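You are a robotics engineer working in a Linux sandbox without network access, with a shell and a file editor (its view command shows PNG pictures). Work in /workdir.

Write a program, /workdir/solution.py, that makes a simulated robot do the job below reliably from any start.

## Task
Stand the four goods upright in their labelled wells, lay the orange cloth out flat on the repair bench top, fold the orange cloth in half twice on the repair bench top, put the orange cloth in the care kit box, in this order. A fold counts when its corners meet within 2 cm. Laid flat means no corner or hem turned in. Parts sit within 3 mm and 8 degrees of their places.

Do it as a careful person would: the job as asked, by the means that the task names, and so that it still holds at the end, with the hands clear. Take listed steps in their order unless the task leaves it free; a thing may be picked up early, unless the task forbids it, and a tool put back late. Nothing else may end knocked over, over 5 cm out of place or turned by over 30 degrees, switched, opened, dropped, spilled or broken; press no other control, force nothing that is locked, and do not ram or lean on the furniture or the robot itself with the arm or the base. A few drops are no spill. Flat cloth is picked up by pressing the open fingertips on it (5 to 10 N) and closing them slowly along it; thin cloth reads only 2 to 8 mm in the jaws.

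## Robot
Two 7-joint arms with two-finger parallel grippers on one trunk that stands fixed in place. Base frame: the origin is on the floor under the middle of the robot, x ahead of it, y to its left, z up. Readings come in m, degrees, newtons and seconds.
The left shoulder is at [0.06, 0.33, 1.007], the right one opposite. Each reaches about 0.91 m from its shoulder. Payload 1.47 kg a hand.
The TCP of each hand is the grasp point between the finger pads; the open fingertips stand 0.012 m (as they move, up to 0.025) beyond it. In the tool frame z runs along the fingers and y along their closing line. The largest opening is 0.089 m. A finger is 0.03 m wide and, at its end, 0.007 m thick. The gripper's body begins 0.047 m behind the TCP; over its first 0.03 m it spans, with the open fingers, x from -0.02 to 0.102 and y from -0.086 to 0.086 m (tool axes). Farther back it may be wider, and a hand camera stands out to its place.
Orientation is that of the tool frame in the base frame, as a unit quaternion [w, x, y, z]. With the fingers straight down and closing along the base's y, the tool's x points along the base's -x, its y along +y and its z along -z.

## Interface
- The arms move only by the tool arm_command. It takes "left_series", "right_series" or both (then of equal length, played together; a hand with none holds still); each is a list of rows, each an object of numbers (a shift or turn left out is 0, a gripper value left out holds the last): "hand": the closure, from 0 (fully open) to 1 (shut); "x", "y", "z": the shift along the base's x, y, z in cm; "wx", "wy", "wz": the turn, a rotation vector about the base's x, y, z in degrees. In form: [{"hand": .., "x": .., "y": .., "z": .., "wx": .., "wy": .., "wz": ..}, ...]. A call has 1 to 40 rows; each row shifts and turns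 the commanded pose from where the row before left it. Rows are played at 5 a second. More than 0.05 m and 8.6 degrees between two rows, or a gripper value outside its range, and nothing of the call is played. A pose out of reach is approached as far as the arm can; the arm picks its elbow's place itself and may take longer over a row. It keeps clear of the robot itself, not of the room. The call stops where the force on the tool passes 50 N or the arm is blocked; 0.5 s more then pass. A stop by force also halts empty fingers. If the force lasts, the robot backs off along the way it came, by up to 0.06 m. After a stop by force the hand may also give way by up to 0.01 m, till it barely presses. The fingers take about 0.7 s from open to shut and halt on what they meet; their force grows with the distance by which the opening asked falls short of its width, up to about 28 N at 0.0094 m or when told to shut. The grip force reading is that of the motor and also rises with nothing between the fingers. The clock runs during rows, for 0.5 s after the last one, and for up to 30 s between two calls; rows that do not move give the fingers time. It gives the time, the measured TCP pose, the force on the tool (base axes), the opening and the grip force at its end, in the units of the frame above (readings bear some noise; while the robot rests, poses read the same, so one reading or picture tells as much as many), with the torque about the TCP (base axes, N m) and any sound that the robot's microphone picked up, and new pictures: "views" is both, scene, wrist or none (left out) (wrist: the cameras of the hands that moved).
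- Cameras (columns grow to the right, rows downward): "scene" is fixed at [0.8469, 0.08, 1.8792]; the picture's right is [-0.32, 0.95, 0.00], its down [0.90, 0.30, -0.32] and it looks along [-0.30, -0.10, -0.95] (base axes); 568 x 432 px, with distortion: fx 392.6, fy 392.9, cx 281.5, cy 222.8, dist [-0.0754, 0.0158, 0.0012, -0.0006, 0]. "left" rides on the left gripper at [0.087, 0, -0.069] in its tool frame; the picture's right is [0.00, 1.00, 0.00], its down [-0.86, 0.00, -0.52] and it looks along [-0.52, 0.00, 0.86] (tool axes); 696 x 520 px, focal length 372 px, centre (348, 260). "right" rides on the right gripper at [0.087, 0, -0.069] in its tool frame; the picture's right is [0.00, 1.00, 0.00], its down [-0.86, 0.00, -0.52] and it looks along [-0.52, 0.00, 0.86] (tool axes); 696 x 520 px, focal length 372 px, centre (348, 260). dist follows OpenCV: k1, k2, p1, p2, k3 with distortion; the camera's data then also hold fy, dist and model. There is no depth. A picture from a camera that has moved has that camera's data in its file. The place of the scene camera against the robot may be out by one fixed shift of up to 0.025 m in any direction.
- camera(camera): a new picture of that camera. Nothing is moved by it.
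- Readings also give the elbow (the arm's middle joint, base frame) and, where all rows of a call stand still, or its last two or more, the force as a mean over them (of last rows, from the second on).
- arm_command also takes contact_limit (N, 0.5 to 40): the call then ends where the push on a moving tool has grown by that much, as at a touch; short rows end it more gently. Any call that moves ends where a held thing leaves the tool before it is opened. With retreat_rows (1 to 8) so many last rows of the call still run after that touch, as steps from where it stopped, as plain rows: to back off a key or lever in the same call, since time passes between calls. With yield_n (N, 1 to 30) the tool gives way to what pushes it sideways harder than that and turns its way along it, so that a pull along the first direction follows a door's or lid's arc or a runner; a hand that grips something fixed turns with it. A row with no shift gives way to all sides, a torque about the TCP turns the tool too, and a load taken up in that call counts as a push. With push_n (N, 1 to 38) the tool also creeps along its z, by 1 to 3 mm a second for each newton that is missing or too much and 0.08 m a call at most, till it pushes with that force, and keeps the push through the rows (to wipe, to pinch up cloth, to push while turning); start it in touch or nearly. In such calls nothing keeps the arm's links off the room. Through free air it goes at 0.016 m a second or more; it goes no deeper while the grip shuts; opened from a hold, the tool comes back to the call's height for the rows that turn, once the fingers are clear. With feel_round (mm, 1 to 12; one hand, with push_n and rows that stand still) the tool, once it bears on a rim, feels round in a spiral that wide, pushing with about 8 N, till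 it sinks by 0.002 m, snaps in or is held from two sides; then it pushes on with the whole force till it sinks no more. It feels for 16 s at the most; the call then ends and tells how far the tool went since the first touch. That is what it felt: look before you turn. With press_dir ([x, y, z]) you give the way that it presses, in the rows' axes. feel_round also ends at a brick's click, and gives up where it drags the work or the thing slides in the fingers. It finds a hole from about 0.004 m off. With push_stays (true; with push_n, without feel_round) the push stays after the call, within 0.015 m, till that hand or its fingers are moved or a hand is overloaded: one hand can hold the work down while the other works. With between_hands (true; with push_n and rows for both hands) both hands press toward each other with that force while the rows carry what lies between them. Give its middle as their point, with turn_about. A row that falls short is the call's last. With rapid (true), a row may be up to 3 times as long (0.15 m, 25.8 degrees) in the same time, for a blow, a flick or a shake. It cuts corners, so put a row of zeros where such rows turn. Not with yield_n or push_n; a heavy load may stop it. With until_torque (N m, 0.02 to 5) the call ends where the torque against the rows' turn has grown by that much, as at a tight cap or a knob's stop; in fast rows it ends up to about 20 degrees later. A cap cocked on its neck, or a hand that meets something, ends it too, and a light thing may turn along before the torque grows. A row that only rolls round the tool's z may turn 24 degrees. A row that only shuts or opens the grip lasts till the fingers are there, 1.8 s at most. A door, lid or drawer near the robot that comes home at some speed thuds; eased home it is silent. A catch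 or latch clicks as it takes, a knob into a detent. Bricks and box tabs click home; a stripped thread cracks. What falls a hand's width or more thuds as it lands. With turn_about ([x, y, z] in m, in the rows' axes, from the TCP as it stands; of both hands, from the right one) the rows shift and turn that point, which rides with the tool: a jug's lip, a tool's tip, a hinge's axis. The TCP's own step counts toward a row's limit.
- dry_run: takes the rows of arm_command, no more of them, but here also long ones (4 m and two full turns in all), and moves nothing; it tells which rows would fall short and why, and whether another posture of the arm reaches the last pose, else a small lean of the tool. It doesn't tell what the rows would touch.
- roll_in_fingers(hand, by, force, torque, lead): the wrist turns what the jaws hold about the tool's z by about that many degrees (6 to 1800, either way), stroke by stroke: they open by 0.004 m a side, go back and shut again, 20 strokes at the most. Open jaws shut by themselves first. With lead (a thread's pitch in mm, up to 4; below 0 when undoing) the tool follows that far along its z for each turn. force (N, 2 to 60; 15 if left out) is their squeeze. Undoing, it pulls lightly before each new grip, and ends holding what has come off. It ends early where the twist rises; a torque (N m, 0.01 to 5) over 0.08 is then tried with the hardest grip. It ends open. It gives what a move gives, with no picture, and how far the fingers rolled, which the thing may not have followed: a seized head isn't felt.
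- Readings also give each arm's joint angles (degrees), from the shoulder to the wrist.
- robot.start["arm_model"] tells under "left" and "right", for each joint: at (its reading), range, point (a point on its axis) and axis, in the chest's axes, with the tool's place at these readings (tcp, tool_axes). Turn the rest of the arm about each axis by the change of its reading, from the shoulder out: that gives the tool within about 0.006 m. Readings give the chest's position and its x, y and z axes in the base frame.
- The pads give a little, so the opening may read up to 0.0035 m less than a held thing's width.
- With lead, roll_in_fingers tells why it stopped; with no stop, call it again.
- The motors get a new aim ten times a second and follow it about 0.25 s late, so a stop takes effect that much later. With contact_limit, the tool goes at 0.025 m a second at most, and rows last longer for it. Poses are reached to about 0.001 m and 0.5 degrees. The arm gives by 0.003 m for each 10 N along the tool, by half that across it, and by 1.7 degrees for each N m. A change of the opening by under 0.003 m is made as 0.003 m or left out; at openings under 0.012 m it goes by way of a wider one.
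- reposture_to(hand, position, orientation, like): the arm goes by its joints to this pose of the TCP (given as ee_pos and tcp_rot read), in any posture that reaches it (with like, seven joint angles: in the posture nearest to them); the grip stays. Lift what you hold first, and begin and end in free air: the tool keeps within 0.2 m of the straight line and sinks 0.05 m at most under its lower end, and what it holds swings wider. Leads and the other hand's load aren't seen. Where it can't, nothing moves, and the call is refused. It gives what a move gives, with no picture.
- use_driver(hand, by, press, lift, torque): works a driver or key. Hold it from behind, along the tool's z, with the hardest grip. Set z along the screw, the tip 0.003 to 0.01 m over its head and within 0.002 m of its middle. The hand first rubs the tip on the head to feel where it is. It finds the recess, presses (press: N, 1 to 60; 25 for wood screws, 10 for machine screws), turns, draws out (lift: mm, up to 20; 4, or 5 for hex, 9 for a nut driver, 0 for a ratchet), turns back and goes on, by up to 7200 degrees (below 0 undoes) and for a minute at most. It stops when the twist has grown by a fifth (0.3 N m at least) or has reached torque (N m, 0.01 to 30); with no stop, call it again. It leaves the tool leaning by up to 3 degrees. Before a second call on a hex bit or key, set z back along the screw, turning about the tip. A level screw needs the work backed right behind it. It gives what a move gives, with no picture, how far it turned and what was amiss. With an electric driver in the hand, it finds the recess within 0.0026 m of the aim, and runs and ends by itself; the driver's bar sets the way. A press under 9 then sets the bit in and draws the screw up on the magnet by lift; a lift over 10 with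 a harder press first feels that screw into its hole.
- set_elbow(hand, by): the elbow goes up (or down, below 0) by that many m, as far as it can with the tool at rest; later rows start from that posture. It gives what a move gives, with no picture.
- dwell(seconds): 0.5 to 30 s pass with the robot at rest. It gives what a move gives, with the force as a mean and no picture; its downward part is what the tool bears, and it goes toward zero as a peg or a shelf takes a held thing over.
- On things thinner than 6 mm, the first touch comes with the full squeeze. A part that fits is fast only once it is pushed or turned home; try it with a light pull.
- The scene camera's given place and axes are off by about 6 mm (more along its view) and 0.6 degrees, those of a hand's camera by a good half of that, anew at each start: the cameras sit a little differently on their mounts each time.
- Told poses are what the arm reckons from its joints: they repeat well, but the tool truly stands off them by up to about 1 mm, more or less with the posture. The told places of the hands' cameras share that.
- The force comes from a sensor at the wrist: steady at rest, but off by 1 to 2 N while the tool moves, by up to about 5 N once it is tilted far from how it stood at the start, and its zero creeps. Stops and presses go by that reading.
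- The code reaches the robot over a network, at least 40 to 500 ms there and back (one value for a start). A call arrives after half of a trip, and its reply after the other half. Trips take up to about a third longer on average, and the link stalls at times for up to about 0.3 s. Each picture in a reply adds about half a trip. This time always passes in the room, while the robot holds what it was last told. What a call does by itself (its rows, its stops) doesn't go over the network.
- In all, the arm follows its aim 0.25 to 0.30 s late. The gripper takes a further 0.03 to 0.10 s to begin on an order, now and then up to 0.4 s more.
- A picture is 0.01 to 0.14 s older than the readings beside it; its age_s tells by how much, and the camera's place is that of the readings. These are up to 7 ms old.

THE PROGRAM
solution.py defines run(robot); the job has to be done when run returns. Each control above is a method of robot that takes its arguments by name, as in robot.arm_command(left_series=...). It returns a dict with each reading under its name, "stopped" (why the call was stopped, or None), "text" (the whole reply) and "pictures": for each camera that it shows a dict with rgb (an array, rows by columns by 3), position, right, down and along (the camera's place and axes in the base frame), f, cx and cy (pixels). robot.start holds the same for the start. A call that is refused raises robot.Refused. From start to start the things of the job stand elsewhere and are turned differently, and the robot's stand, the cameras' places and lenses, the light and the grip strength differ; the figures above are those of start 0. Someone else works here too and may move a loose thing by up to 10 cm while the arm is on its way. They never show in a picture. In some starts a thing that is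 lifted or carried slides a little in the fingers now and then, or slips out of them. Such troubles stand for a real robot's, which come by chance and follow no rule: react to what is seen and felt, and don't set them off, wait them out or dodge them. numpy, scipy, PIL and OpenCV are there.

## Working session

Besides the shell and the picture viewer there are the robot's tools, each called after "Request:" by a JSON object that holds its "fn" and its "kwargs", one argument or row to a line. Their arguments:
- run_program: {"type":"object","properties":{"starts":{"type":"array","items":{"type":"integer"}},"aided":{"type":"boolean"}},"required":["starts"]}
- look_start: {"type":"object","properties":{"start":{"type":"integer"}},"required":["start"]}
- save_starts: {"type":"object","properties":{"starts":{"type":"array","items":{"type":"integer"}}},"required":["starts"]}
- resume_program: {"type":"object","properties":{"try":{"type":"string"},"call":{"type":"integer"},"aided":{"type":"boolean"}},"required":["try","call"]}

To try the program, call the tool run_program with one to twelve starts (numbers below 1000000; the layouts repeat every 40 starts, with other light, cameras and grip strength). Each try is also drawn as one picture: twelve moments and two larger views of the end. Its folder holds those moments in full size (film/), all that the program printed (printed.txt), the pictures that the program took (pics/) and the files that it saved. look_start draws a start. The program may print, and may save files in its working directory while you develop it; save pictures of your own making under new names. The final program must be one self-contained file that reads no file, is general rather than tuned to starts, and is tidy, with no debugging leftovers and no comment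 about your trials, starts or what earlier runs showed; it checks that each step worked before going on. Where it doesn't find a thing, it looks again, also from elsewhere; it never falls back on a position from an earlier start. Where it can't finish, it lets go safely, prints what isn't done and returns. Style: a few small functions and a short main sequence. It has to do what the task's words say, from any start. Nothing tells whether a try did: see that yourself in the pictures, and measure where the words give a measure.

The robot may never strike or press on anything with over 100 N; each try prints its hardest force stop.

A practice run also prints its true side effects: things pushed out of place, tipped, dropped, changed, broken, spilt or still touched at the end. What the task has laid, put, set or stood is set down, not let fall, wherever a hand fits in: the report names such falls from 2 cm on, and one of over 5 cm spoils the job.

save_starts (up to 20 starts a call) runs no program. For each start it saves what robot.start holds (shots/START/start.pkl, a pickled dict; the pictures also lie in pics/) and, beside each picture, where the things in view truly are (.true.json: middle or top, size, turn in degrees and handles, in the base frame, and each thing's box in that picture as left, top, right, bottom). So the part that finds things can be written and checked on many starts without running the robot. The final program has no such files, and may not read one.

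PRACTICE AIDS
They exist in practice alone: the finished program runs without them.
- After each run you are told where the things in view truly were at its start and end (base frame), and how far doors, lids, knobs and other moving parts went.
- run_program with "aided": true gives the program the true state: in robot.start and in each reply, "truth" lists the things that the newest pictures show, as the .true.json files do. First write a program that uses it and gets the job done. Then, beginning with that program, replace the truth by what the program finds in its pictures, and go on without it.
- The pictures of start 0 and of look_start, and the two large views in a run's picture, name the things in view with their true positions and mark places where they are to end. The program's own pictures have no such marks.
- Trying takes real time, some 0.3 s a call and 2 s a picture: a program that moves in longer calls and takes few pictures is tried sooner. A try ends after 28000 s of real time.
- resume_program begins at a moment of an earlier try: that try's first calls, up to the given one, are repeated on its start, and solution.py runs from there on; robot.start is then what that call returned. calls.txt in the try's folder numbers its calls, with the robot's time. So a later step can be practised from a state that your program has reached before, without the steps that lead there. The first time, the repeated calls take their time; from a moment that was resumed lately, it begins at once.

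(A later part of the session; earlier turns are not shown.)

```bash
cd /workdir && cat src/core.py
```

```text
import cv2
import numpy as np
from scipy.optimize import least_squares
from scipy.spatial.transform import Rotation as Rot

HANDS = ('left', 'right')
OTHER = {'left': 'right', 'right': 'left'}
SIGN = {'left': 1, 'right': -1}
UP = np.array([0.0, 0.0, 1.0])
FINGERS_DOWN = np.diag([1.0, -1.0, -1.0])
OPEN = 0.089        # largest opening of the jaws
TIP = 0.025         # from the TCP to the ends of the nearly shut fingers
BENCH_Z = 0.76


class Trouble(Exception):
    """A step did not go as planned."""


# ---------------------------------------------------------------- geometry

def unit(v):
    return np.asarray(v, float) / max(np.linalg.norm(v), 1e-9)


def wrap(degrees, period=360):
    return (degrees + period / 2) % period - period / 2


def bearing(v):
    return float(np.degrees(np.arctan2(v[1], v[0])))


def heading(degrees):
    return np.array([np.cos(np.radians(degrees)), np.sin(np.radians(degrees))])


def above(xy, height):
    return np.array([xy[0], xy[1], BENCH_Z + height])


def turn(rotvec):
    return Rot.from_rotvec(rotvec, degrees=True).as_matrix()


def attitude(yaw, lean=(0.0, 0.0)):
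    """Tool axes: camera on the side `yaw`, fingers swung from straight down toward the level vector `lean`."""
    return turn([lean[1], -lean[0], 0]) @ turn(UP * yaw) @ FINGERS_DOWN


def yaw_and_lean(axes):
    lean = unit(axes[:2, 2]) * np.degrees(np.arccos(np.clip(-axes[2, 2], -1, 1)))
    return bearing(turn([-lean[1], lean[0], 0]) @ axes[:, 0]), lean


# ---------------------------------------------------------------- pictures

def project(pic, points):
    d = np.asarray(points, float) - pic['position']
    depth = np.maximum(d @ pic['along'], 1e-3)
    x, y = d @ pic['right'] / depth, d @ pic['down'] / depth
    if 'dist' in pic:
        k1, k2, p1, p2, k3 = pic['dist']
        r = x * x + y * y
        s = 1 + r * (k1 + r * (k2 + r * k3))
        x, y = x * s + 2 * p1 * x * y + p2 * (r + 2 * x * x), y * s + p1 * (r + 2 * y * y) + 2 * p2 * x * y
    return np.stack([pic['cx'] + pic['f'] * x, pic['cy'] + pic.get('fy', pic['f']) * y], -1)


class Plan:
    """A picture redrawn as a map of a level plane; rows run along x, columns along y."""

    def __init__(self, pic, low, high, height=0.0, step=0.001):
        self.low, self.step = np.array(low, float), step
        x, y = np.meshgrid(np.arange(low[0], high[0], step), np.arange(low[1], high[1], step), indexing='ij')
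        self.uv = project(pic, np.stack([x, y, np.full_like(x, BENCH_Z + height)], -1)).astype(np.float32)
        self.rgb = self.redraw(pic['rgb'])

    def redraw(self, image):
        return cv2.remap(image, self.uv[..., 0], self.uv[..., 1], cv2.INTER_LINEAR)

    def place(self, pixels):
        return self.low + np.asarray(pixels, float)[..., ::-1] * self.step


COLOURS = {  # hue range, least saturation, least value
    'orange': (8, 31, 0.48, 0.2), 'red': (-14, 9, 0.5, 0.15), 'yellow': (43, 62, 0.6, 0.2),
    'green': (115, 168, 0.42, 0.13), 'blue': (196, 228, 0.5, 0.18), 'wood': (27, 48, 0.2, 0.38)}


def colour_mask(rgb, name):
    low, high, saturation, value = COLOURS[name]
    hsv = cv2.cvtColor(cv2.GaussianBlur(rgb.astype(np.float32) / 255, (0, 0), 0.7), cv2.COLOR_RGB2HSV)
    return (((hsv[..., 0] - low) % 360 < high - low) & (hsv[..., 1] > saturation) & (hsv[..., 2] > value)).astype(np.uint8)


def disc(size):
    return cv2.getStructuringElement(cv2.MORPH_ELLIPSE, (size, size))


def outlines(mask):
    found = cv2.findContours(mask, cv2.RETR_EXTERNAL, cv2.CHAIN_APPROX_NONE)[0]
    return [c[:, 0] for c in sorted(found, key=cv2.contourArea, reverse=True)]


def area(polygon):
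    return cv2.contourArea(np.asarray(polygon, np.float32))


# ---------------------------------------------------------------- arms

class Rig:
    """The robot with its newest readings, moved by absolute poses."""

    def __init__(self, robot):
        self.robot, self.last = robot, robot.start
        chest = np.array(robot.start['chest position'])
        self.shoulder = {h: chest + robot.start['arm_model'][h]['point'][0] for h in HANDS}

    def pose(self, hand):
        w, x, y, z = self.last[hand + '_tcp_rot']
        return np.array(self.last[hand + '_ee_pos']), Rot.from_quat([x, y, z, w]).as_matrix()

    def tip(self, hand):
        position, axes = self.pose(hand)
        return position + TIP * axes[:, 2]

    def yaw(self, hand):
        return self.unwound(hand, *self.pose(hand))[3]

    def opening(self, hand):
        return self.last[hand + '_opening']

    def force(self, hand):
        return np.array(self.last[hand + '_ft_force'])

    def azimuth(self, hand, point):
        return bearing(np.asarray(point)[:2] - self.shoulder[hand][:2])

    def stretch(self, hand, position, axes):
        """How far the arm is extended in this pose; 1 is straight."""
        wrist = position - 0.247 * axes[:, 2] - self.shoulder[hand]
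        along = wrist @ axes[:, 2]
        return np.hypot(along, np.linalg.norm(wrist - along * axes[:, 2]) - 0.076) / 0.649

    def reaching(self, hand, tip, yaw, lean=(0.0, 0.0), limit=0.975):
        """The pose with the fingertips at `tip`, leaning outward no more than the arm's reach demands."""
        outward = heading(self.azimuth(hand, tip))
        for extra in range(62):
            axes = attitude(yaw, np.asarray(lean) + extra * outward)
            position = tip - TIP * axes[:, 2]
            if self.stretch(hand, position, axes) < limit:
                break
        return position, axes

    def unwound(self, hand, position, axes):
        """A pose as x, y, z, yaw, lean; between two of these the last joint never crosses its stop."""
        yaw, lean = yaw_and_lean(axes)
        ahead = self.azimuth(hand, position - 0.247 * axes[:, 2])
        return np.r_[position, ahead + wrap(yaw - ahead), lean]

    def command(self, series, **options):
        self.last = self.robot.arm_command(**{h + '_series': rows for h, rows in series.items()}, **options)
        trace(self, series, options)  #D
        return self.last['stopped']

    def rows(self, paths, step):
        """Rows that take each hand through its poses, all hands in step, easing in and out."""
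        knots = {h: np.array([self.unwound(h, *p) for p in [self.pose(h), *poses]]) for h, poses in paths.items()}
        legs = np.array([np.diff(k, axis=0) for k in knots.values()])
        cost = np.maximum(np.linalg.norm(legs[..., :3], axis=2) / step,
                          np.linalg.norm(legs[..., 3:], axis=2) / 7.0).max(0) + 1e-6
        marks = np.r_[0, np.cumsum(cost)]
        pace = np.r_[0.3, 0.7, np.ones(int(np.ceil(marks[-1] - 2))), 0.7, 0.3] if marks[-1] > 1 else np.ones(2)
        times = np.r_[0, np.cumsum(pace)] / pace.sum() * marks[-1]
        series = {}
        for hand, k in knots.items():
            way = np.stack([np.interp(times, marks, column) for column in k.T], 1)
            axes = Rot.from_matrix([attitude(w[3], w[4:]) for w in way])
            steps = np.c_[100 * np.diff(way[:, :3], axis=0), (axes[1:] * axes[:-1].inv()).as_rotvec(degrees=True)]
            series[hand] = steps
        parts = np.ceil(np.max([np.linalg.norm(s[:, 3:], axis=1) for s in series.values()], 0) / 8.5 + 1e-9).astype(int)
        return {h: [dict(zip(('x', 'y', 'z', 'wx', 'wy', 'wz'), map(float, row)))
                    for row in np.repeat(s / parts[:, None], parts, 0)] for h, s in series.items()}

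    def move(self, paths, step=0.045, opening=None, **options):
        """Takes each hand in `paths` through its list of poses; tells whether a touch that was asked for ended it."""
        series = self.rows(paths, step)
        if opening is not None:
            for rows in series.values():
                rows[0]['hand'] = closure(opening)
        for first in range(0, max(map(len, series.values())), 40):
            stopped = self.command({h: rows[first:first + 40] for h, rows in series.items()}, **options)
            if stopped and 'as was asked' in stopped:
                return True
            if stopped:
                raise Trouble(stopped)
        return False

    def grip(self, hands, opening, rows=3):
        self.command({h: [{'hand': closure(opening)}] + [{}] * (rows - 1) for h in hands})

    def picture(self, camera):
        return self.robot.camera(camera=camera)['pictures'][camera]


def closure(opening):
    return float(np.clip(1 - opening / OPEN, 0, 1))


def rest_pose(rig, hand):
    return rig.shoulder[hand] + [0.47, -0.03 * SIGN[hand], 0.05], attitude(0, (15, 0))


def take_posture(rig):
    """Turns the hand cameras to the far side, where the wrists are in the middle of their range."""
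    for hand in HANDS:
        position, axes = rest_pose(rig, hand)
        x, y, z, w = Rot.from_matrix(axes).as_quat()
        rig.last = rig.robot.reposture_to(hand=hand, position=position.tolist(), orientation=[w, x, y, z],
                                          like=[0, -17, 0, 125, 0, 55, 0])
```

```bash
cd /workdir && cat src/cloth.py && cat dev/t1.py && cat dev/dbg.py && cat build.py && cat dev/mos.py && ls runs
```

```text
# ---------------------------------------------------------------- seeing the cloth

SIDE = 0.28         # side of the square cloth
INSET = 0.014       # from a corner of the cloth to where it is pinched


def cloth_outline(rig, hand, spot, height=0.36, yaw=0.0, tag=''):
    """Looks straight down on `spot` and returns the cloth's outline on the bench, anticlockwise, a point a mm."""
    axes = attitude(yaw, 28 * heading(yaw))
    rig.move({hand: [rig.reaching(hand, above(spot - 0.02 * heading(yaw), height), yaw, 28 * heading(yaw))]}, opening=OPEN)
    plan = Plan(rig.picture(hand), (0.38, spot[1] - 0.35), (0.95, spot[1] + 0.35), 0.002)
    rig.plan = plan  #D
    mask = cv2.morphologyEx(colour_mask(plan.rgb, 'orange'), cv2.MORPH_CLOSE, disc(5))
    found = outlines(cv2.morphologyEx(mask, cv2.MORPH_OPEN, disc(3)))
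    if not found or area(found[0]) < 3000:
        raise Trouble('the cloth is not in view')
    return resampled(plan.place(found[0]))


def resampled(outline):
    if cv2.contourArea(outline.astype(np.float32), True) < 0:
        outline = outline[::-1]
    outline = np.mean([np.roll(outline, k, 0) for k in (-1, 0, 1)], 0)
    closed = np.r_[outline, outline[:1]]
    length = np.r_[0, np.cumsum(np.linalg.norm(np.diff(closed, axis=0), axis=1))]
    return np.stack([np.interp(np.arange(0, length[-1], 0.001), length, c) for c in closed.T], 1)


def straight_run(outline, start, way):
    """The end of the straight stretch of the outline that begins at index `start`."""
    points = outline[(start + way * np.arange(min(340, len(outline) // 2))) % len(outline)] - outline[start]
    for n in range(12, len(points), 2):
        along = unit(points[n])
        if np.abs(points[:n] @ [-along[1], along[0]]).max() > 0.003 + 0.00003 * n:
            break
    return outline[start] + points[n - 4]


class Corner:
    """A sharp point of the outline, with the straight edges that leave it anticlockwise and clockwise."""

    def __init__(self, outline, index):
        self.point = outline[index]
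        self.ends = [straight_run(outline, index, way) for way in (1, -1)]
        self.lengths = [np.linalg.norm(end - self.point) for end in self.ends]
        self.edges = [unit(outline[(index + way * int(np.clip(1000 * n, 15, 50))) % len(outline)]
                           - outline[(index + way * 4) % len(outline)]) for way, n in zip((1, -1), self.lengths)]
        self.angle = (bearing(self.edges[1]) - bearing(self.edges[0])) % 360
        self.inward = heading(bearing(self.edges[0]) + self.angle / 2)
        self.score = (min(min(self.lengths), 0.1) + 0.3 * min(max(self.lengths), 0.1)) * np.exp(-((self.angle - 88) / 25) ** 2)


def corners_of(outline):
    ahead, behind = np.roll(outline, -10, 0) - outline, outline - np.roll(outline, 10, 0)
    bend = wrap(np.degrees(np.arctan2(ahead[:, 1], ahead[:, 0]) - np.arctan2(behind[:, 1], behind[:, 0])))
    peak = np.max([np.roll(bend, k) for k in range(-12, 13)], 0)
    return [Corner(outline, i) for i in np.flatnonzero((bend >= peak) & (bend > min(30, bend.max() - 1)))]


def quadrilateral(outline):
    """The four corners of a roughly oblong outline, anticlockwise from the one that is nearest and most to the left."""
    box = cv2.boxPoints(cv2.minAreaRect(outline.astype(np.float32)))
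    ways = [unit(unit(box[k] - box[k - 1]) + unit(box[k] - box[k - 3])) for k in range(4)]
    ways.sort(key=lambda w: (bearing(w) - 90) % 360)
    return np.array([outline[np.argmax(outline @ w)] for w in ways])


def sides(quad):
    return np.linalg.norm(np.roll(quad, -1, 0) - quad, axis=1)


def is_flat(outline):
    quad = quadrilateral(outline)
    diagonals = np.linalg.norm(quad[:2] - quad[2:], axis=1) / np.sqrt(2)
    log('flat?', area(outline) / SIDE ** 2, sides(quad), diagonals)  #D
    return area(outline) > 0.94 * SIDE ** 2 and min(*sides(quad), *diagonals) > 0.955 * SIDE


# ---------------------------------------------------------------- handling the cloth

def fingertip_pose(rig, hand, spot, height, yaw):
    """Both fingertips at one height over `spot`: if the reach demands a lean, it is about their closing line."""
    way = heading(yaw) * np.sign(heading(yaw) @ heading(rig.azimuth(hand, spot)))
    for lean in range(33):
        axes = attitude(yaw, lean * way)
        edge = np.r_[way * min(lean / 8, 1) * 0.008, 0.014 * np.sin(np.radians(lean))]
        position = above(spot, height) + edge - TIP * axes[:, 2]
        if rig.stretch(hand, position, axes) < 0.985:
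            return position, axes
    return None


def pinch(rig, spots, width=0.04):
    """Each hand presses its fingertips on the cloth at its (place, yaw) and shuts them; returns the hands that missed."""
    poses = {h: fingertip_pose(rig, h, xy, 0.007, yaw) for h, (xy, yaw) in spots.items()}
    rig.move({h: [rig.reaching(h, above(xy, 0.08), yaw, yaw_and_lean(poses[h][1])[1])] for h, (xy, yaw) in spots.items()},
             opening=width)
    rig.move({h: [pose] for h, pose in poses.items()}, step=0.025)
    shutting = [{'hand': closure(w), 'wz': 0.3 * (-1) ** k} for k, w in enumerate(np.linspace(width, 0, 5)[1:])]
    rig.command({h: [{}] * 3 + shutting for h in spots}, push_n=6)
    for hand in spots: log('pinch', hand, spots[hand][0], spots[hand][1], yaw_and_lean(poses[hand][1])[1], rig.tip(hand), rig.opening(hand), rig.force(hand))  #D
    return [h for h in spots if rig.opening(h) < 0.001]


def pinch_edge(rig, grips, width=0.04, inset=INSET):
    """Pinches just inside each (point, inward direction, yaw), a little deeper and wider after each miss."""
    missed = list(grips)
    for more in (0, 0.004, 0.008, 0.012):
        missed = pinch(rig, {h: (grips[h][0] + (inset + more) * grips[h][1], grips[h][2]) for h in missed}, width + 2 * more)
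        if not missed:
            return
        let_go(rig, missed, 0.04)
    raise Trouble('the fingers do not catch the cloth')


def let_go(rig, hands, rise=0.1, width=0.04):
    rig.grip(hands, width)
    rig.move({h: [rig.reaching(h, rig.tip(h) + rise * UP, *yaw_and_lean(rig.pose(h)[1]))] for h in hands}, step=0.03)


def choose_pair(rig, outline, lane):
    """The two corner-like points to lift the cloth by: for each hand its grip and the yaw in which it lays them down."""
    found = [c for c in corners_of(outline) if lane.is_free(c.point)]
    best, best_score = None, -np.inf
    for left in found:
        for right in found:
            span = left.point - right.point
            gap, skew = np.linalg.norm(span), wrap(bearing(span) - 90)
            if gap < 0.12 or abs(skew) > 80:
                continue
            body = skew + 180 * ((outline.mean(0) - left.point) @ heading(skew) < 0)
            joined = any(n > 0.7 * gap and unit(end - a.point) @ unit(b.point - a.point) > 0.97
                         for a, b in ((left, right), (right, left)) if a.score > 0.05 for n, end in zip(a.lengths, a.ends))
            score = left.score + right.score + 0.04 * joined + 0.1 * min(gap, 0.25) - 0.06 * (gap > 1.1 * SIDE) - 1e-4 * abs(skew)
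            grips = {h: corner_grip(rig, h, c, -skew - wrap(bearing(c.inward) - body) - 45 * SIGN[h])
                     for h, c in zip(HANDS, (left, right))}
            if all(grips.values()) and score > best_score:
                best, best_score = grips, score
    return best


def corner_grip(rig, hand, corner, twist):
    """(point, inward, yaw, later yaw) of a pinch along the corner's bisector that leaves the wrist room for `twist`."""
    liked = rig.azimuth(hand, corner.point) + 35 * SIGN[hand]
    for askew in (0, 15, -15, 30, -30, 45, -45):
        yaw = liked + wrap(bearing(corner.inward) + 90 + askew + twist / 2 - liked, 180) - twist / 2
        if fingertip_pose(rig, hand, corner.point, 0.01, yaw):
            return corner.point, corner.inward, yaw, float(np.clip(yaw + twist, -130, 130))
    return None


def both(rig, middle, across, height, yaws):
    return {h: rig.reaching(h, above(middle + SIGN[h] * across / 2, height), yaws[h]) for h in HANDS}


def through(stages):
    return {h: [stage[h] for stage in stages] for h in stages[0]}


def pull_taut(rig, middle, height, gap, yaws):
    """Parts the hands till the cloth between them begins to pull; returns their distance."""
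    slack = None
    while True:
        rig.move(through([both(rig, middle, np.array([0, gap]), height, yaws)]), step=0.03)
        pull = (rig.force('right')[1] - rig.force('left')[1]) / 2
        slack = pull if slack is None else min(slack + 0.1, pull)
        if pull - slack > 0.7 or gap > 1.4 * SIDE:
            log('taut', gap, pull - slack, truth(rig, 'cloth').get('own_corners'))  #D
            return gap - min(0.012, (pull - slack) / 300)
        gap += 0.012 if abs(gap - 0.92 * SIDE) < 0.02 else 0.02


def spread(rig, grips, lane):
    """Lifts the cloth by two points, pulls it taut between them and trails it onto the bench toward the robot."""
    pinch_edge(rig, grips)
    yaws = {h: grips[h][3] for h in HANDS}
    gap = min(0.9 * np.linalg.norm(rig.tip('left') - rig.tip('right')), 0.85 * SIDE)
    lifted = {h: rig.reaching(h, rig.tip(h) + 0.08 * UP, rig.yaw(h)) for h in HANDS}
    middle = np.array([0.68, lane.middle])
    rig.move(through([lifted, both(rig, middle, np.array([0, gap]), SIDE + 0.02, yaws)]), step=0.035)
    gap = pull_taut(rig, middle, SIDE + 0.02, gap, yaws)
    drop = SIDE if gap < 1.1 * SIDE else 0.8 * SIDE
    way = [(NEAR + drop + 0.04, drop + 0.01, gap), (NEAR + 0.10, 0.075, gap), (NEAR + 0.03, 0.025, min(gap, SIDE)),
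           (NEAR + 0.01, 0.006, min(gap, SIDE))]
    stages = [both(rig, np.array([x, lane.middle]), np.array([0, g]), height, yaws) for x, height, g in way]
    rig.move(through(stages[:1]), step=0.02)
    rig.move(through(stages[1:]), step=0.025)
    let_go(rig, HANDS)


def look_at_cloth(rig, lane, tag=''):
    hand = 'left' if lane.middle > 0 else 'right'
    rig.move({OTHER[hand]: [rest_pose(rig, OTHER[hand])]})
    outline = cloth_outline(rig, hand, np.array([0.65, lane.middle]))
    snap(tag, rig.plan, [c.point for c in corners_of(outline) if c.score > 0.01], [], rig)  #D
    return outline


NEAR = 0.505


def flatten(rig, lane):
    for _ in range(5):
        outline = look_at_cloth(rig, lane, 'spread')
        if is_flat(outline):
            return outline
        try:
            spread(rig, choose_pair(rig, outline, lane), lane)
        except Trouble as trouble:
            log('trouble', trouble)  #D
            rig.move({h: [rig.reaching(h, above((0.62, lane.middle + 0.11 * SIGN[h]), 0.08), 45 * SIGN[h])] for h in HANDS})
            let_go(rig, HANDS)
    raise Trouble('the cloth does not lie flat')


def fold(rig, moves, width=0.04, inset=INSET):
    """Each hand takes the cloth at (point, inward, yaw) over an arch to (point, inward, yaw)."""
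    pinch_edge(rig, {h: start for h, (start, _) in moves.items()}, width, inset)
    paths = {}
    for hand, (start, end) in moves.items():
        begin, finish = rig.tip(hand)[:2], end[0] + inset * end[1]
        paths[hand] = [rig.reaching(hand, above(begin + part * (finish - begin), height), start[2] + part * (end[2] - start[2]))
                       for part, height in ((0.1, 0.04), (0.4, 0.11), (0.6, 0.11), (0.92, 0.04), (1, 0.012))]
    rig.move(paths, step=0.02)
    let_go(rig, list(moves))


def first_fold(rig, outline):
    quad = quadrilateral(outline)
    inward = [unit(quad.mean(0) - q) for q in quad]
    fold(rig, {h: ((quad[a], inward[a], bearing(inward[a]) + 90 * SIGN[h]),
                   (quad[b], inward[b], bearing(inward[a]) + 180 * SIGN[h]))
               for h, a, b in (('left', 0, 3), ('right', 1, 2))})


def second_fold(rig, outline):
    quad = quadrilateral(outline)
    edges = {'left': 0.4 * quad[0] + 0.6 * quad[3], 'right': 0.4 * quad[1] + 0.6 * quad[2]}
    hand = 'left' if quad.mean(0)[1] > 0 else 'right'
    way = unit(edges[OTHER[hand]] - edges[hand])
    yaw = wrap(bearing(way) + 90, 180)
    fold(rig, {hand: ((edges[hand], way, yaw), (edges[OTHER[hand]], -way, yaw))}, 0.05, 0.018)
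class Lane:
    def __init__(s, y): s.middle=y
    def is_free(s,p): return abs(p[1]-s.middle)<0.165 and 0.485<p[0]<0.85
def run(robot):
    rig = Rig(Counted(robot))
    lane = Lane(truth(rig, 'care kit')['top'][1] - 0.103 - 0.175)
    take_posture(rig)
    try:
        o = flatten(rig, lane)
        first_fold(rig, o)
        o = look_at_cloth(rig, lane, 'fold1'); log(sides(quadrilateral(o)))
        second_fold(rig, o)
        o = look_at_cloth(rig, lane, 'fold2'); log(sides(quadrilateral(o)))
    except Exception as e:
        import traceback; log(traceback.format_exc()[-300:])
        look_at_cloth(rig, lane, 'end')
import time as _time, json as _json
_T0=_time.time(); _N=[0]; _RIG=[None]
def _fmt(a):
    if isinstance(a,(np.ndarray,list,tuple)):
        try: return str(np.round(np.array(a,float),4).tolist())
        except Exception: return str(a)
    if isinstance(a,(float,np.floating)): return '%.4f'%a
    return str(a)
def log(*a):
    t=_RIG[0].last.get('time_s',0) if _RIG[0] else 0
    with open('log.txt','a') as f: f.write('[c%d t%.0f r%.0f] '%(_N[0],t,_time.time()-_T0)+' '.join(_fmt(x) for x in a)+'\n')
def truth(rig,name):
    for t in rig.last.get('truth') or []:
        if name in t['name']: return t
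    return {}
def trace(rig,series,options):
    r=rig.last; _RIG[0]=rig
    with open('trace.txt','a') as f:
        f.write('c%d t%.1f n%d %s '%(_N[0],r['time_s'],max(map(len,series.values())),options)+' '.join('%s %s o%s F%s q%s'%(h[0],r[h+'_ee_pos'],r[h+'_opening'],r[h+'_ft_force'],[int(v) for v in r[h+'_joint angles']]) for h in series)+' '+str(truth(rig,'cloth').get('own_corners',''))+'\n')
    if r['stopped']: log('STOP',r['stopped'][:100])
    for k in r:
        if 'reach' in k or 'sound' in k or 'short' in k or 'heard' in k: log('NOTE',k,r[k])
class Counted:
    def __init__(s,r):
        s._r=r; s.start=dict(r.start); s.Refused=r.Refused
        if 'arm_model' not in s.start:
            import pickle; s.start['arm_model']=pickle.load(open('/workdir/shots/0/start.pkl','rb'))['arm_model']
    def __getattr__(s,k):
        f=getattr(s._r,k)
        def g(**kw):
            _N[0]+=1
            return f(**kw)
        return g
def snap(tag,plan,marks=(),lines=(),rig=None):
    o=np.ascontiguousarray(plan.rgb.copy())
    px=lambda q:tuple(int(round(v)) for v in ((np.array(q[:2])-plan.low)/plan.step)[::-1])
    for l in lines: cv2.polylines(o,[np.array([px(q) for q in l])],False,(255,255,255),1)
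    for q in marks: cv2.drawMarker(o,px(q),(0,255,0),cv2.MARKER_CROSS,10,1)
    if rig is not None:
        c=truth(rig,'cloth')
        for k,q in enumerate(c.get('own_corners',[])):
            cv2.circle(o,px(q),3,(0,255,255),1);cv2.putText(o,str(k),px(q),0,0.5,(0,255,255))
        if c: log(tag,'true',c['own_corners'],'open',c['lies_open'],'top',c['top_z'])
    cv2.imwrite('o_%03d_%s.png'%(_N[0],tag),o[...,::-1])
import sys,re
args=sys.argv[1:]
final='--final' in args
files=[a for a in args if not a.startswith('--')]
parts=[open(f).read().strip('\n') for f in files]
if final:
    s='\n\n\n'.join(parts)+'\n'
    s=''.join(l for l in s.splitlines(True) if not l.rstrip().endswith('#D'))
else:
    s='\n\n\n'.join(parts[:1]+[open('dev/dbg.py').read()]+parts[1:])+'\n'
open('solution.py','w').write(s)
compile(s,'solution.py','exec')
import sys
from PIL import Image, ImageDraw
import argparse
ap=argparse.ArgumentParser(); ap.add_argument('files',nargs='+'); ap.add_argument('-c',type=int,default=3); ap.add_argument('-s',type=float,default=1); ap.add_argument('-o',default='v/m.png'); ap.add_argument('-b',default=None)
a=ap.parse_args()
ims=[Image.open(f).convert('RGB') for f in a.files]
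if a.b: ims=[i.crop(tuple(map(int,a.b.split(',')))) for i in ims]
ims=[i.resize((int(i.width*a.s),int(i.height*a.s)),Image.LANCZOS) for i in ims]
w=max(i.width for i in ims);h=max(i.height for i in ims)
c=min(a.c,len(ims))
W=Image.new('RGB',(w*c,h*((len(ims)+c-1)//c)))
for k,i in enumerate(ims):
    ImageDraw.Draw(i).text((3,3),'/'.join(a.files[k].replace('pics/','').split('/')[-2:]),fill=(255,255,0))
    W.paste(i,(w*(k%c),h*(k//c)))
W.save(a.o)
002_start1
004_start0
005_start0
006_start10
006_start22
006_start27
006_start30
007_start15
007_start24
007_start27
007_start30
007_start7
007_start9
008_start10
009_start10
010_start10
011_start10
012_start10
012_start24
012_start27
012_start30
012_start36
012_start9
```

```bash
cd /workdir && ls runs/012_start30 runs/012_start24; for s in 24 30; do echo == $s; cut -c1-260 runs/012_start$s/log.txt; done; python dev/mos.py runs/012_start24/o_*.png runs/012_start30/o_*.png -c 4 -s 0.55
```

```text
runs/012_start24:
calls.txt
film
film.png
log.txt
o_005_spread.png
o_025_spread.png
o_052_spread.png
o_066_spread.png
o_094_spread.png
o_104_end.png
pics
printed.txt
solution.py
trace.txt

runs/012_start30:
calls.txt
film
film.png
log.txt
o_005_spread.png
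o_028_spread.png
o_051_spread.png
o_067_spread.png
o_076_fold1.png
o_085_fold2.png
pics
printed.txt
solution.py
trace.txt
== 24
[c5 t10 r15] spread true [[0.554, -0.089, 0.761], [0.62, -0.149, 0.761], [0.562, -0.089, 0.782], [0.613, 0.066, 0.761]] open 0.2000 top 0.8300
[c5 t10 r15] flat? 0.2326 [0.204, 0.0618, 0.2116, 0.0585] [0.146, 0.1596]
[c8 t19 r49] pinch left [0.6092, 0.0555] -17.3404 [0.0, 0.0] [0.6095, 0.0549, 0.7604] 0.0020 [-0.8, -0.3, 4.5]
[c8 t19 r49] pinch right [0.6329, -0.1332] -122.5584 [0.0, 0.0] [0.6338, -0.1333, 0.7638] 0.0024 [-0.4, -0.5, 5.0]
[c18 t33 r149] taut 0.3068 0.8000 [[0.73, -0.053, 0.887], [0.699, -0.19, 1.062], [0.688, -0.113, 0.903], [0.678, 0.103, 1.062]]
[c25 t51 r225] spread true [[0.725, -0.076, 0.763], [0.544, -0.18, 0.783], [0.655, -0.133, 0.761], [0.526, 0.089, 0.775]] open 0.5200 top 0.7870
[c25 t51 r225] flat? 0.6001 [0.3125, 0.0844, 0.2253, 0.2763] [0.2342, 0.2001]
[c28 t58 r245] pinch left [0.5256, 0.0969] 11.9016 [0.0, 0.0] [0.5255, 0.0963, 0.7757] 0.0000 [-0.3, -0.3, 0.1]
[c28 t58 r245] pinch right [0.7129, -0.0762] -90.5522 [0.0, 0.0] [0.7136, -0.0756, 0.7608] 0.0020 [-0.8, 0.4, 4.5]
[c33 t66 r286] pinch left [0.5264, 0.093] 11.9016 [0.0, 0.0] [0.5275, 0.0929, 0.7608] 0.0016 [0.5, 0.2, 3.9]
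[c45 t82 r366] taut 0.4019 0.2000 [[0.703, 0.165, 0.839], [0.62, 0.062, 0.783], [0.737, 0.182, 0.8], [0.681, 0.155, 1.076]]
[c52 t99 r427] spread true [[0.687, 0.16, 0.765], [0.594, 0.041, 0.775], [0.682, 0.165, 0.765], [0.508, 0.093, 0.776]] open 0.2700 top 0.8200
[c52 t99 r427] flat? 0.3135 [0.1347, 0.1453, 0.1449, 0.1734] [0.117, 0.1763]
[c55 t106 r451] pinch left [0.6838, 0.1158] 50.1058 [0.0, 0.0] [0.6848, 0.1147, 0.7629] 0.0024 [0.5, -1.8, 3.3]
[c55 t106 r451] pinch right [0.503, 0.0758] -50.3490 [0.0, 0.0] [0.5037, 0.0774, 0.7612] 0.0020 [0.2, 0.5, 4.5]
[c59 t116 r515] taut 0.2064 6.1500 [[0.683, 0.067, 1.104], [0.681, 0.049, 0.857], [0.682, -0.097, 0.794], [0.691, -0.147, 1.046]]
[c66 t134 r578] spread true [[0.512, 0.106, 0.776], [0.688, 0.065, 0.761], [0.768, -0.11, 0.761], [0.487, -0.162, 0.771]] open 0.6500 top 0.7940
[c66 t134 r578] flat? 0.7433 [0.2782, 0.2963, 0.1972, 0.1875] [0.2444, 0.2218]
[c69 t143 r596] pinch left [0.7216, -0.0038] 146.8136 [6.6952, -4.3789] [0.7304, -0.0121, 0.7623] 0.0020 [-0.4, -2.4, 4.5]
[c69 t143 r596] pinch right [0.758, -0.1029] -118.7696 [3.8503, 7.0125] [0.7623, -0.0921, 0.7631] 0.0004 [-1.1, 2.3, 4.8]
[c74 t151 r640] pinch right [0.7545, -0.101] -118.7696 [3.369, 6.1359] [0.7584, -0.091, 0.7626] 0.0000 [-1.1, 3.0, 4.9]
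[c79 t160 r686] pinch right [0.751, -0.0991] -118.7696 [2.8877, 5.2594] [0.7544, -0.092, 0.7622] 0.0000 [-0.5, 0.6, 3.8]
[c84 t168 r724] pinch right [0.7474, -0.0971] -118.7696 [2.4064, 4.3828] [0.7503, -0.0898, 0.7622] 0.0020 [-0.5, 1.8, 4.6]
[c87 t174 r768] taut 0.0931 6.1500 [[0.696, 0.082, 0.795], [0.742, -0.037, 0.959], [0.682, -0.073, 1.081], [0.714, -0.147, 0.867]]
[c94 t190 r850] spread true [[0.782, 0.091, 0.762], [0.661, -0.025, 0.765], [0.555, -0.092, 0.778], [0.677, -0.137, 0.771]] open 0.6200 top 0.7900
[c94 t190 r850] flat? 0.7141 [0.2884, 0.1914, 0.2744, 0.1195] [0.2026, 0.247]
[c97 t198 r874] pinch left [0.7704, 0.0906] -38.3690 [7.8403, -6.2072] [0.779, 0.085, 0.7625] 0.0016 [-0.4, 0.1, 4.3]
[c97 t198 r874] pinch right [0.5142, -0.0056] -101.6858 [0.0, 0.0] [0.5152, -0.0046, 0.7626] 0.0072 [0.0, -0.5, 6.7]
[c98 t202 r905] STOP stopped in row 17 (left hand): the held thing left the tool; the commanded pose is now the measured 
[c98 t202 r905] trouble stopped in row 17 (left hand): the held thing left the tool; the commanded pose is now the measured one
[c101 t208 r933] Traceback (most recent call last):
  File "solution.py", line 523, in run
    o = flatten(rig, lane)
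  File "solution.py", line 483, in flatten
    raise Trouble('the cloth does not lie flat')
<run_path>.Trouble: the cloth does not lie flat

[c104 t212 r941] end true [[0.677, -0.098, 0.761], [0.612, -0.123, 0.787], [0.616, -0.196, 0.781], [0.649, -0.229, 0.777]] open 0.2000 top 0.8420
== 30
[c5 t11 r15] spread true [[0.584, 0.0, 0.761], [0.682, -0.07, 0.761], [0.623, -0.052, 0.782], [0.604, 0.17, 0.761]] open 0.2700 top 0.8100
[c5 t11 r15] flat? 0.3100 [0.208, 0.0457, 0.2503, 0.1011] [0.1642, 0.1726]
[c8 t21 r43] pinch left [0.6023, 0.1523] 158.4000 [0.0, 0.0] [0.6034, 0.1512, 0.7698] 0.0255 [0.6, 0.1, 3.8]
[c8 t21 r43] pinch right [0.6762, -0.0648] -141.5378 [0.0, 0.0] [0.6767, -0.0636, 0.7612] 0.0021 [0.4, 1.0, 4.8]
[c21 t40 r138] taut 0.4004 0.0000 [[0.656, -0.262, 0.802], [0.68, -0.198, 1.06], [0.679, -0.231, 0.799], [0.73, -0.057, 0.761]]
[c28 t56 r216] spread true [[0.64, -0.257, 0.761], [0.513, -0.133, 0.768], [0.631, -0.232, 0.761], [0.72, -0.059, 0.761]] open 0.3200 top 0.8130
[c28 t56 r216] flat? 0.3652 [0.1641, 0.2158, 0.2156, 0.0775] [0.1626, 0.1588]
[c31 t65 r239] pinch left [0.7147, -0.0745] -47.6756 [10.0999, -11.0902] [0.7224, -0.0829, 0.7648] 0.0028 [0.2, -0.3, 4.4]
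[c31 t65 r239] pinch right [0.5224, -0.1313] -107.4044 [0.0, 0.0] [0.5237, -0.131, 0.7614] 0.0076 [1.4, 0.4, 5.1]
[c44 t83 r333] taut 0.3800 1.0500 [[0.733, -0.006, 0.903], [0.684, -0.194, 1.071], [0.586, -0.009, 0.912], [0.666, 0.179, 1.06]]
[c51 t99 r391] spread true [[0.739, -0.004, 0.766], [0.516, -0.153, 0.767], [0.598, 0.005, 0.776], [0.521, 0.16, 0.78]] open 0.5200 top 0.7960
[c51 t99 r392] flat? 0.5955 [0.057, 0.3048, 0.2645, 0.2681] [0.2362, 0.2042]
[c54 t108 r413] pinch left [0.5058, 0.1421] 51.6464 [0.0, 0.0] [0.507, 0.1396, 0.7684] 0.0292 [0.3, -2.1, 5.1]
[c54 t108 r413] pinch right [0.7287, -0.0086] -87.4019 [-0.8613, 18.9805] [0.7285, 0.0027, 0.7658] 0.0021 [-0.1, 0.5, 9.5]
[c60 t121 r465] taut 0.2984 3.2000 [[0.682, -0.149, 1.07], [0.682, -0.119, 0.783], [0.7, 0.147, 0.8], [0.669, 0.138, 1.08]]
[c67 t140 r519] spread true [[0.51, -0.145, 0.772], [0.787, -0.135, 0.764], [0.789, 0.141, 0.772], [0.5, 0.137, 0.775]] open 0.9600 top 0.7750
[c67 t140 r519] flat? 1.0938 [0.2913, 0.2797, 0.2912, 0.2949] [0.289, 0.2895]
[c70 t147 r532] pinch left [0.509, 0.1272] 45.7258 [0.0, 0.0] [0.5102, 0.1253, 0.7606] 0.0023 [0.6, -2.5, 5.0]
[c70 t147 r532] pinch right [0.5178, -0.144] -43.4950 [0.0, 0.0] [0.5186, -0.1419, 0.7608] 0.0023 [0.4, 1.7, 4.5]
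[c76 t166 r578] fold1 true [[0.803, -0.145, 0.772], [0.779, -0.137, 0.76], [0.784, 0.142, 0.765], [0.795, 0.143, 0.769]] open 0.4900 top 0.7890
[c76 t166 r578] [0.2953, 0.1455, 0.294, 0.1434]
[c79 t173 r594] pinch right [0.7525, -0.1389] 2.3169 [1.9984, 0.0809] [0.7567, -0.1381, 0.7617] 0.0044 [0.2, 0.4, 5.2]
[c80 t176 r620] NOTE right hand out of reach, approached as far as the arm can row 9 (row 9: the arm would meet the other arm; short by 0.009 m and 1.0 degrees)
[c82 t180 r630] NOTE right hand out of reach, approached as far as the arm can row 4 (row 4: the arm would meet the other arm; short by 0.022 m and 1.0 degrees)
[c85 t184 r637] fold2 true [[0.793, 0.005, 0.772], [0.774, -0.022, 0.764], [0.785, 0.128, 0.762], [0.796, 0.128, 0.765]] open 0.3800 top 0.7910
[c85 t184 r637] [0.2354, 0.1269, 0.1999, 0.1423]
```

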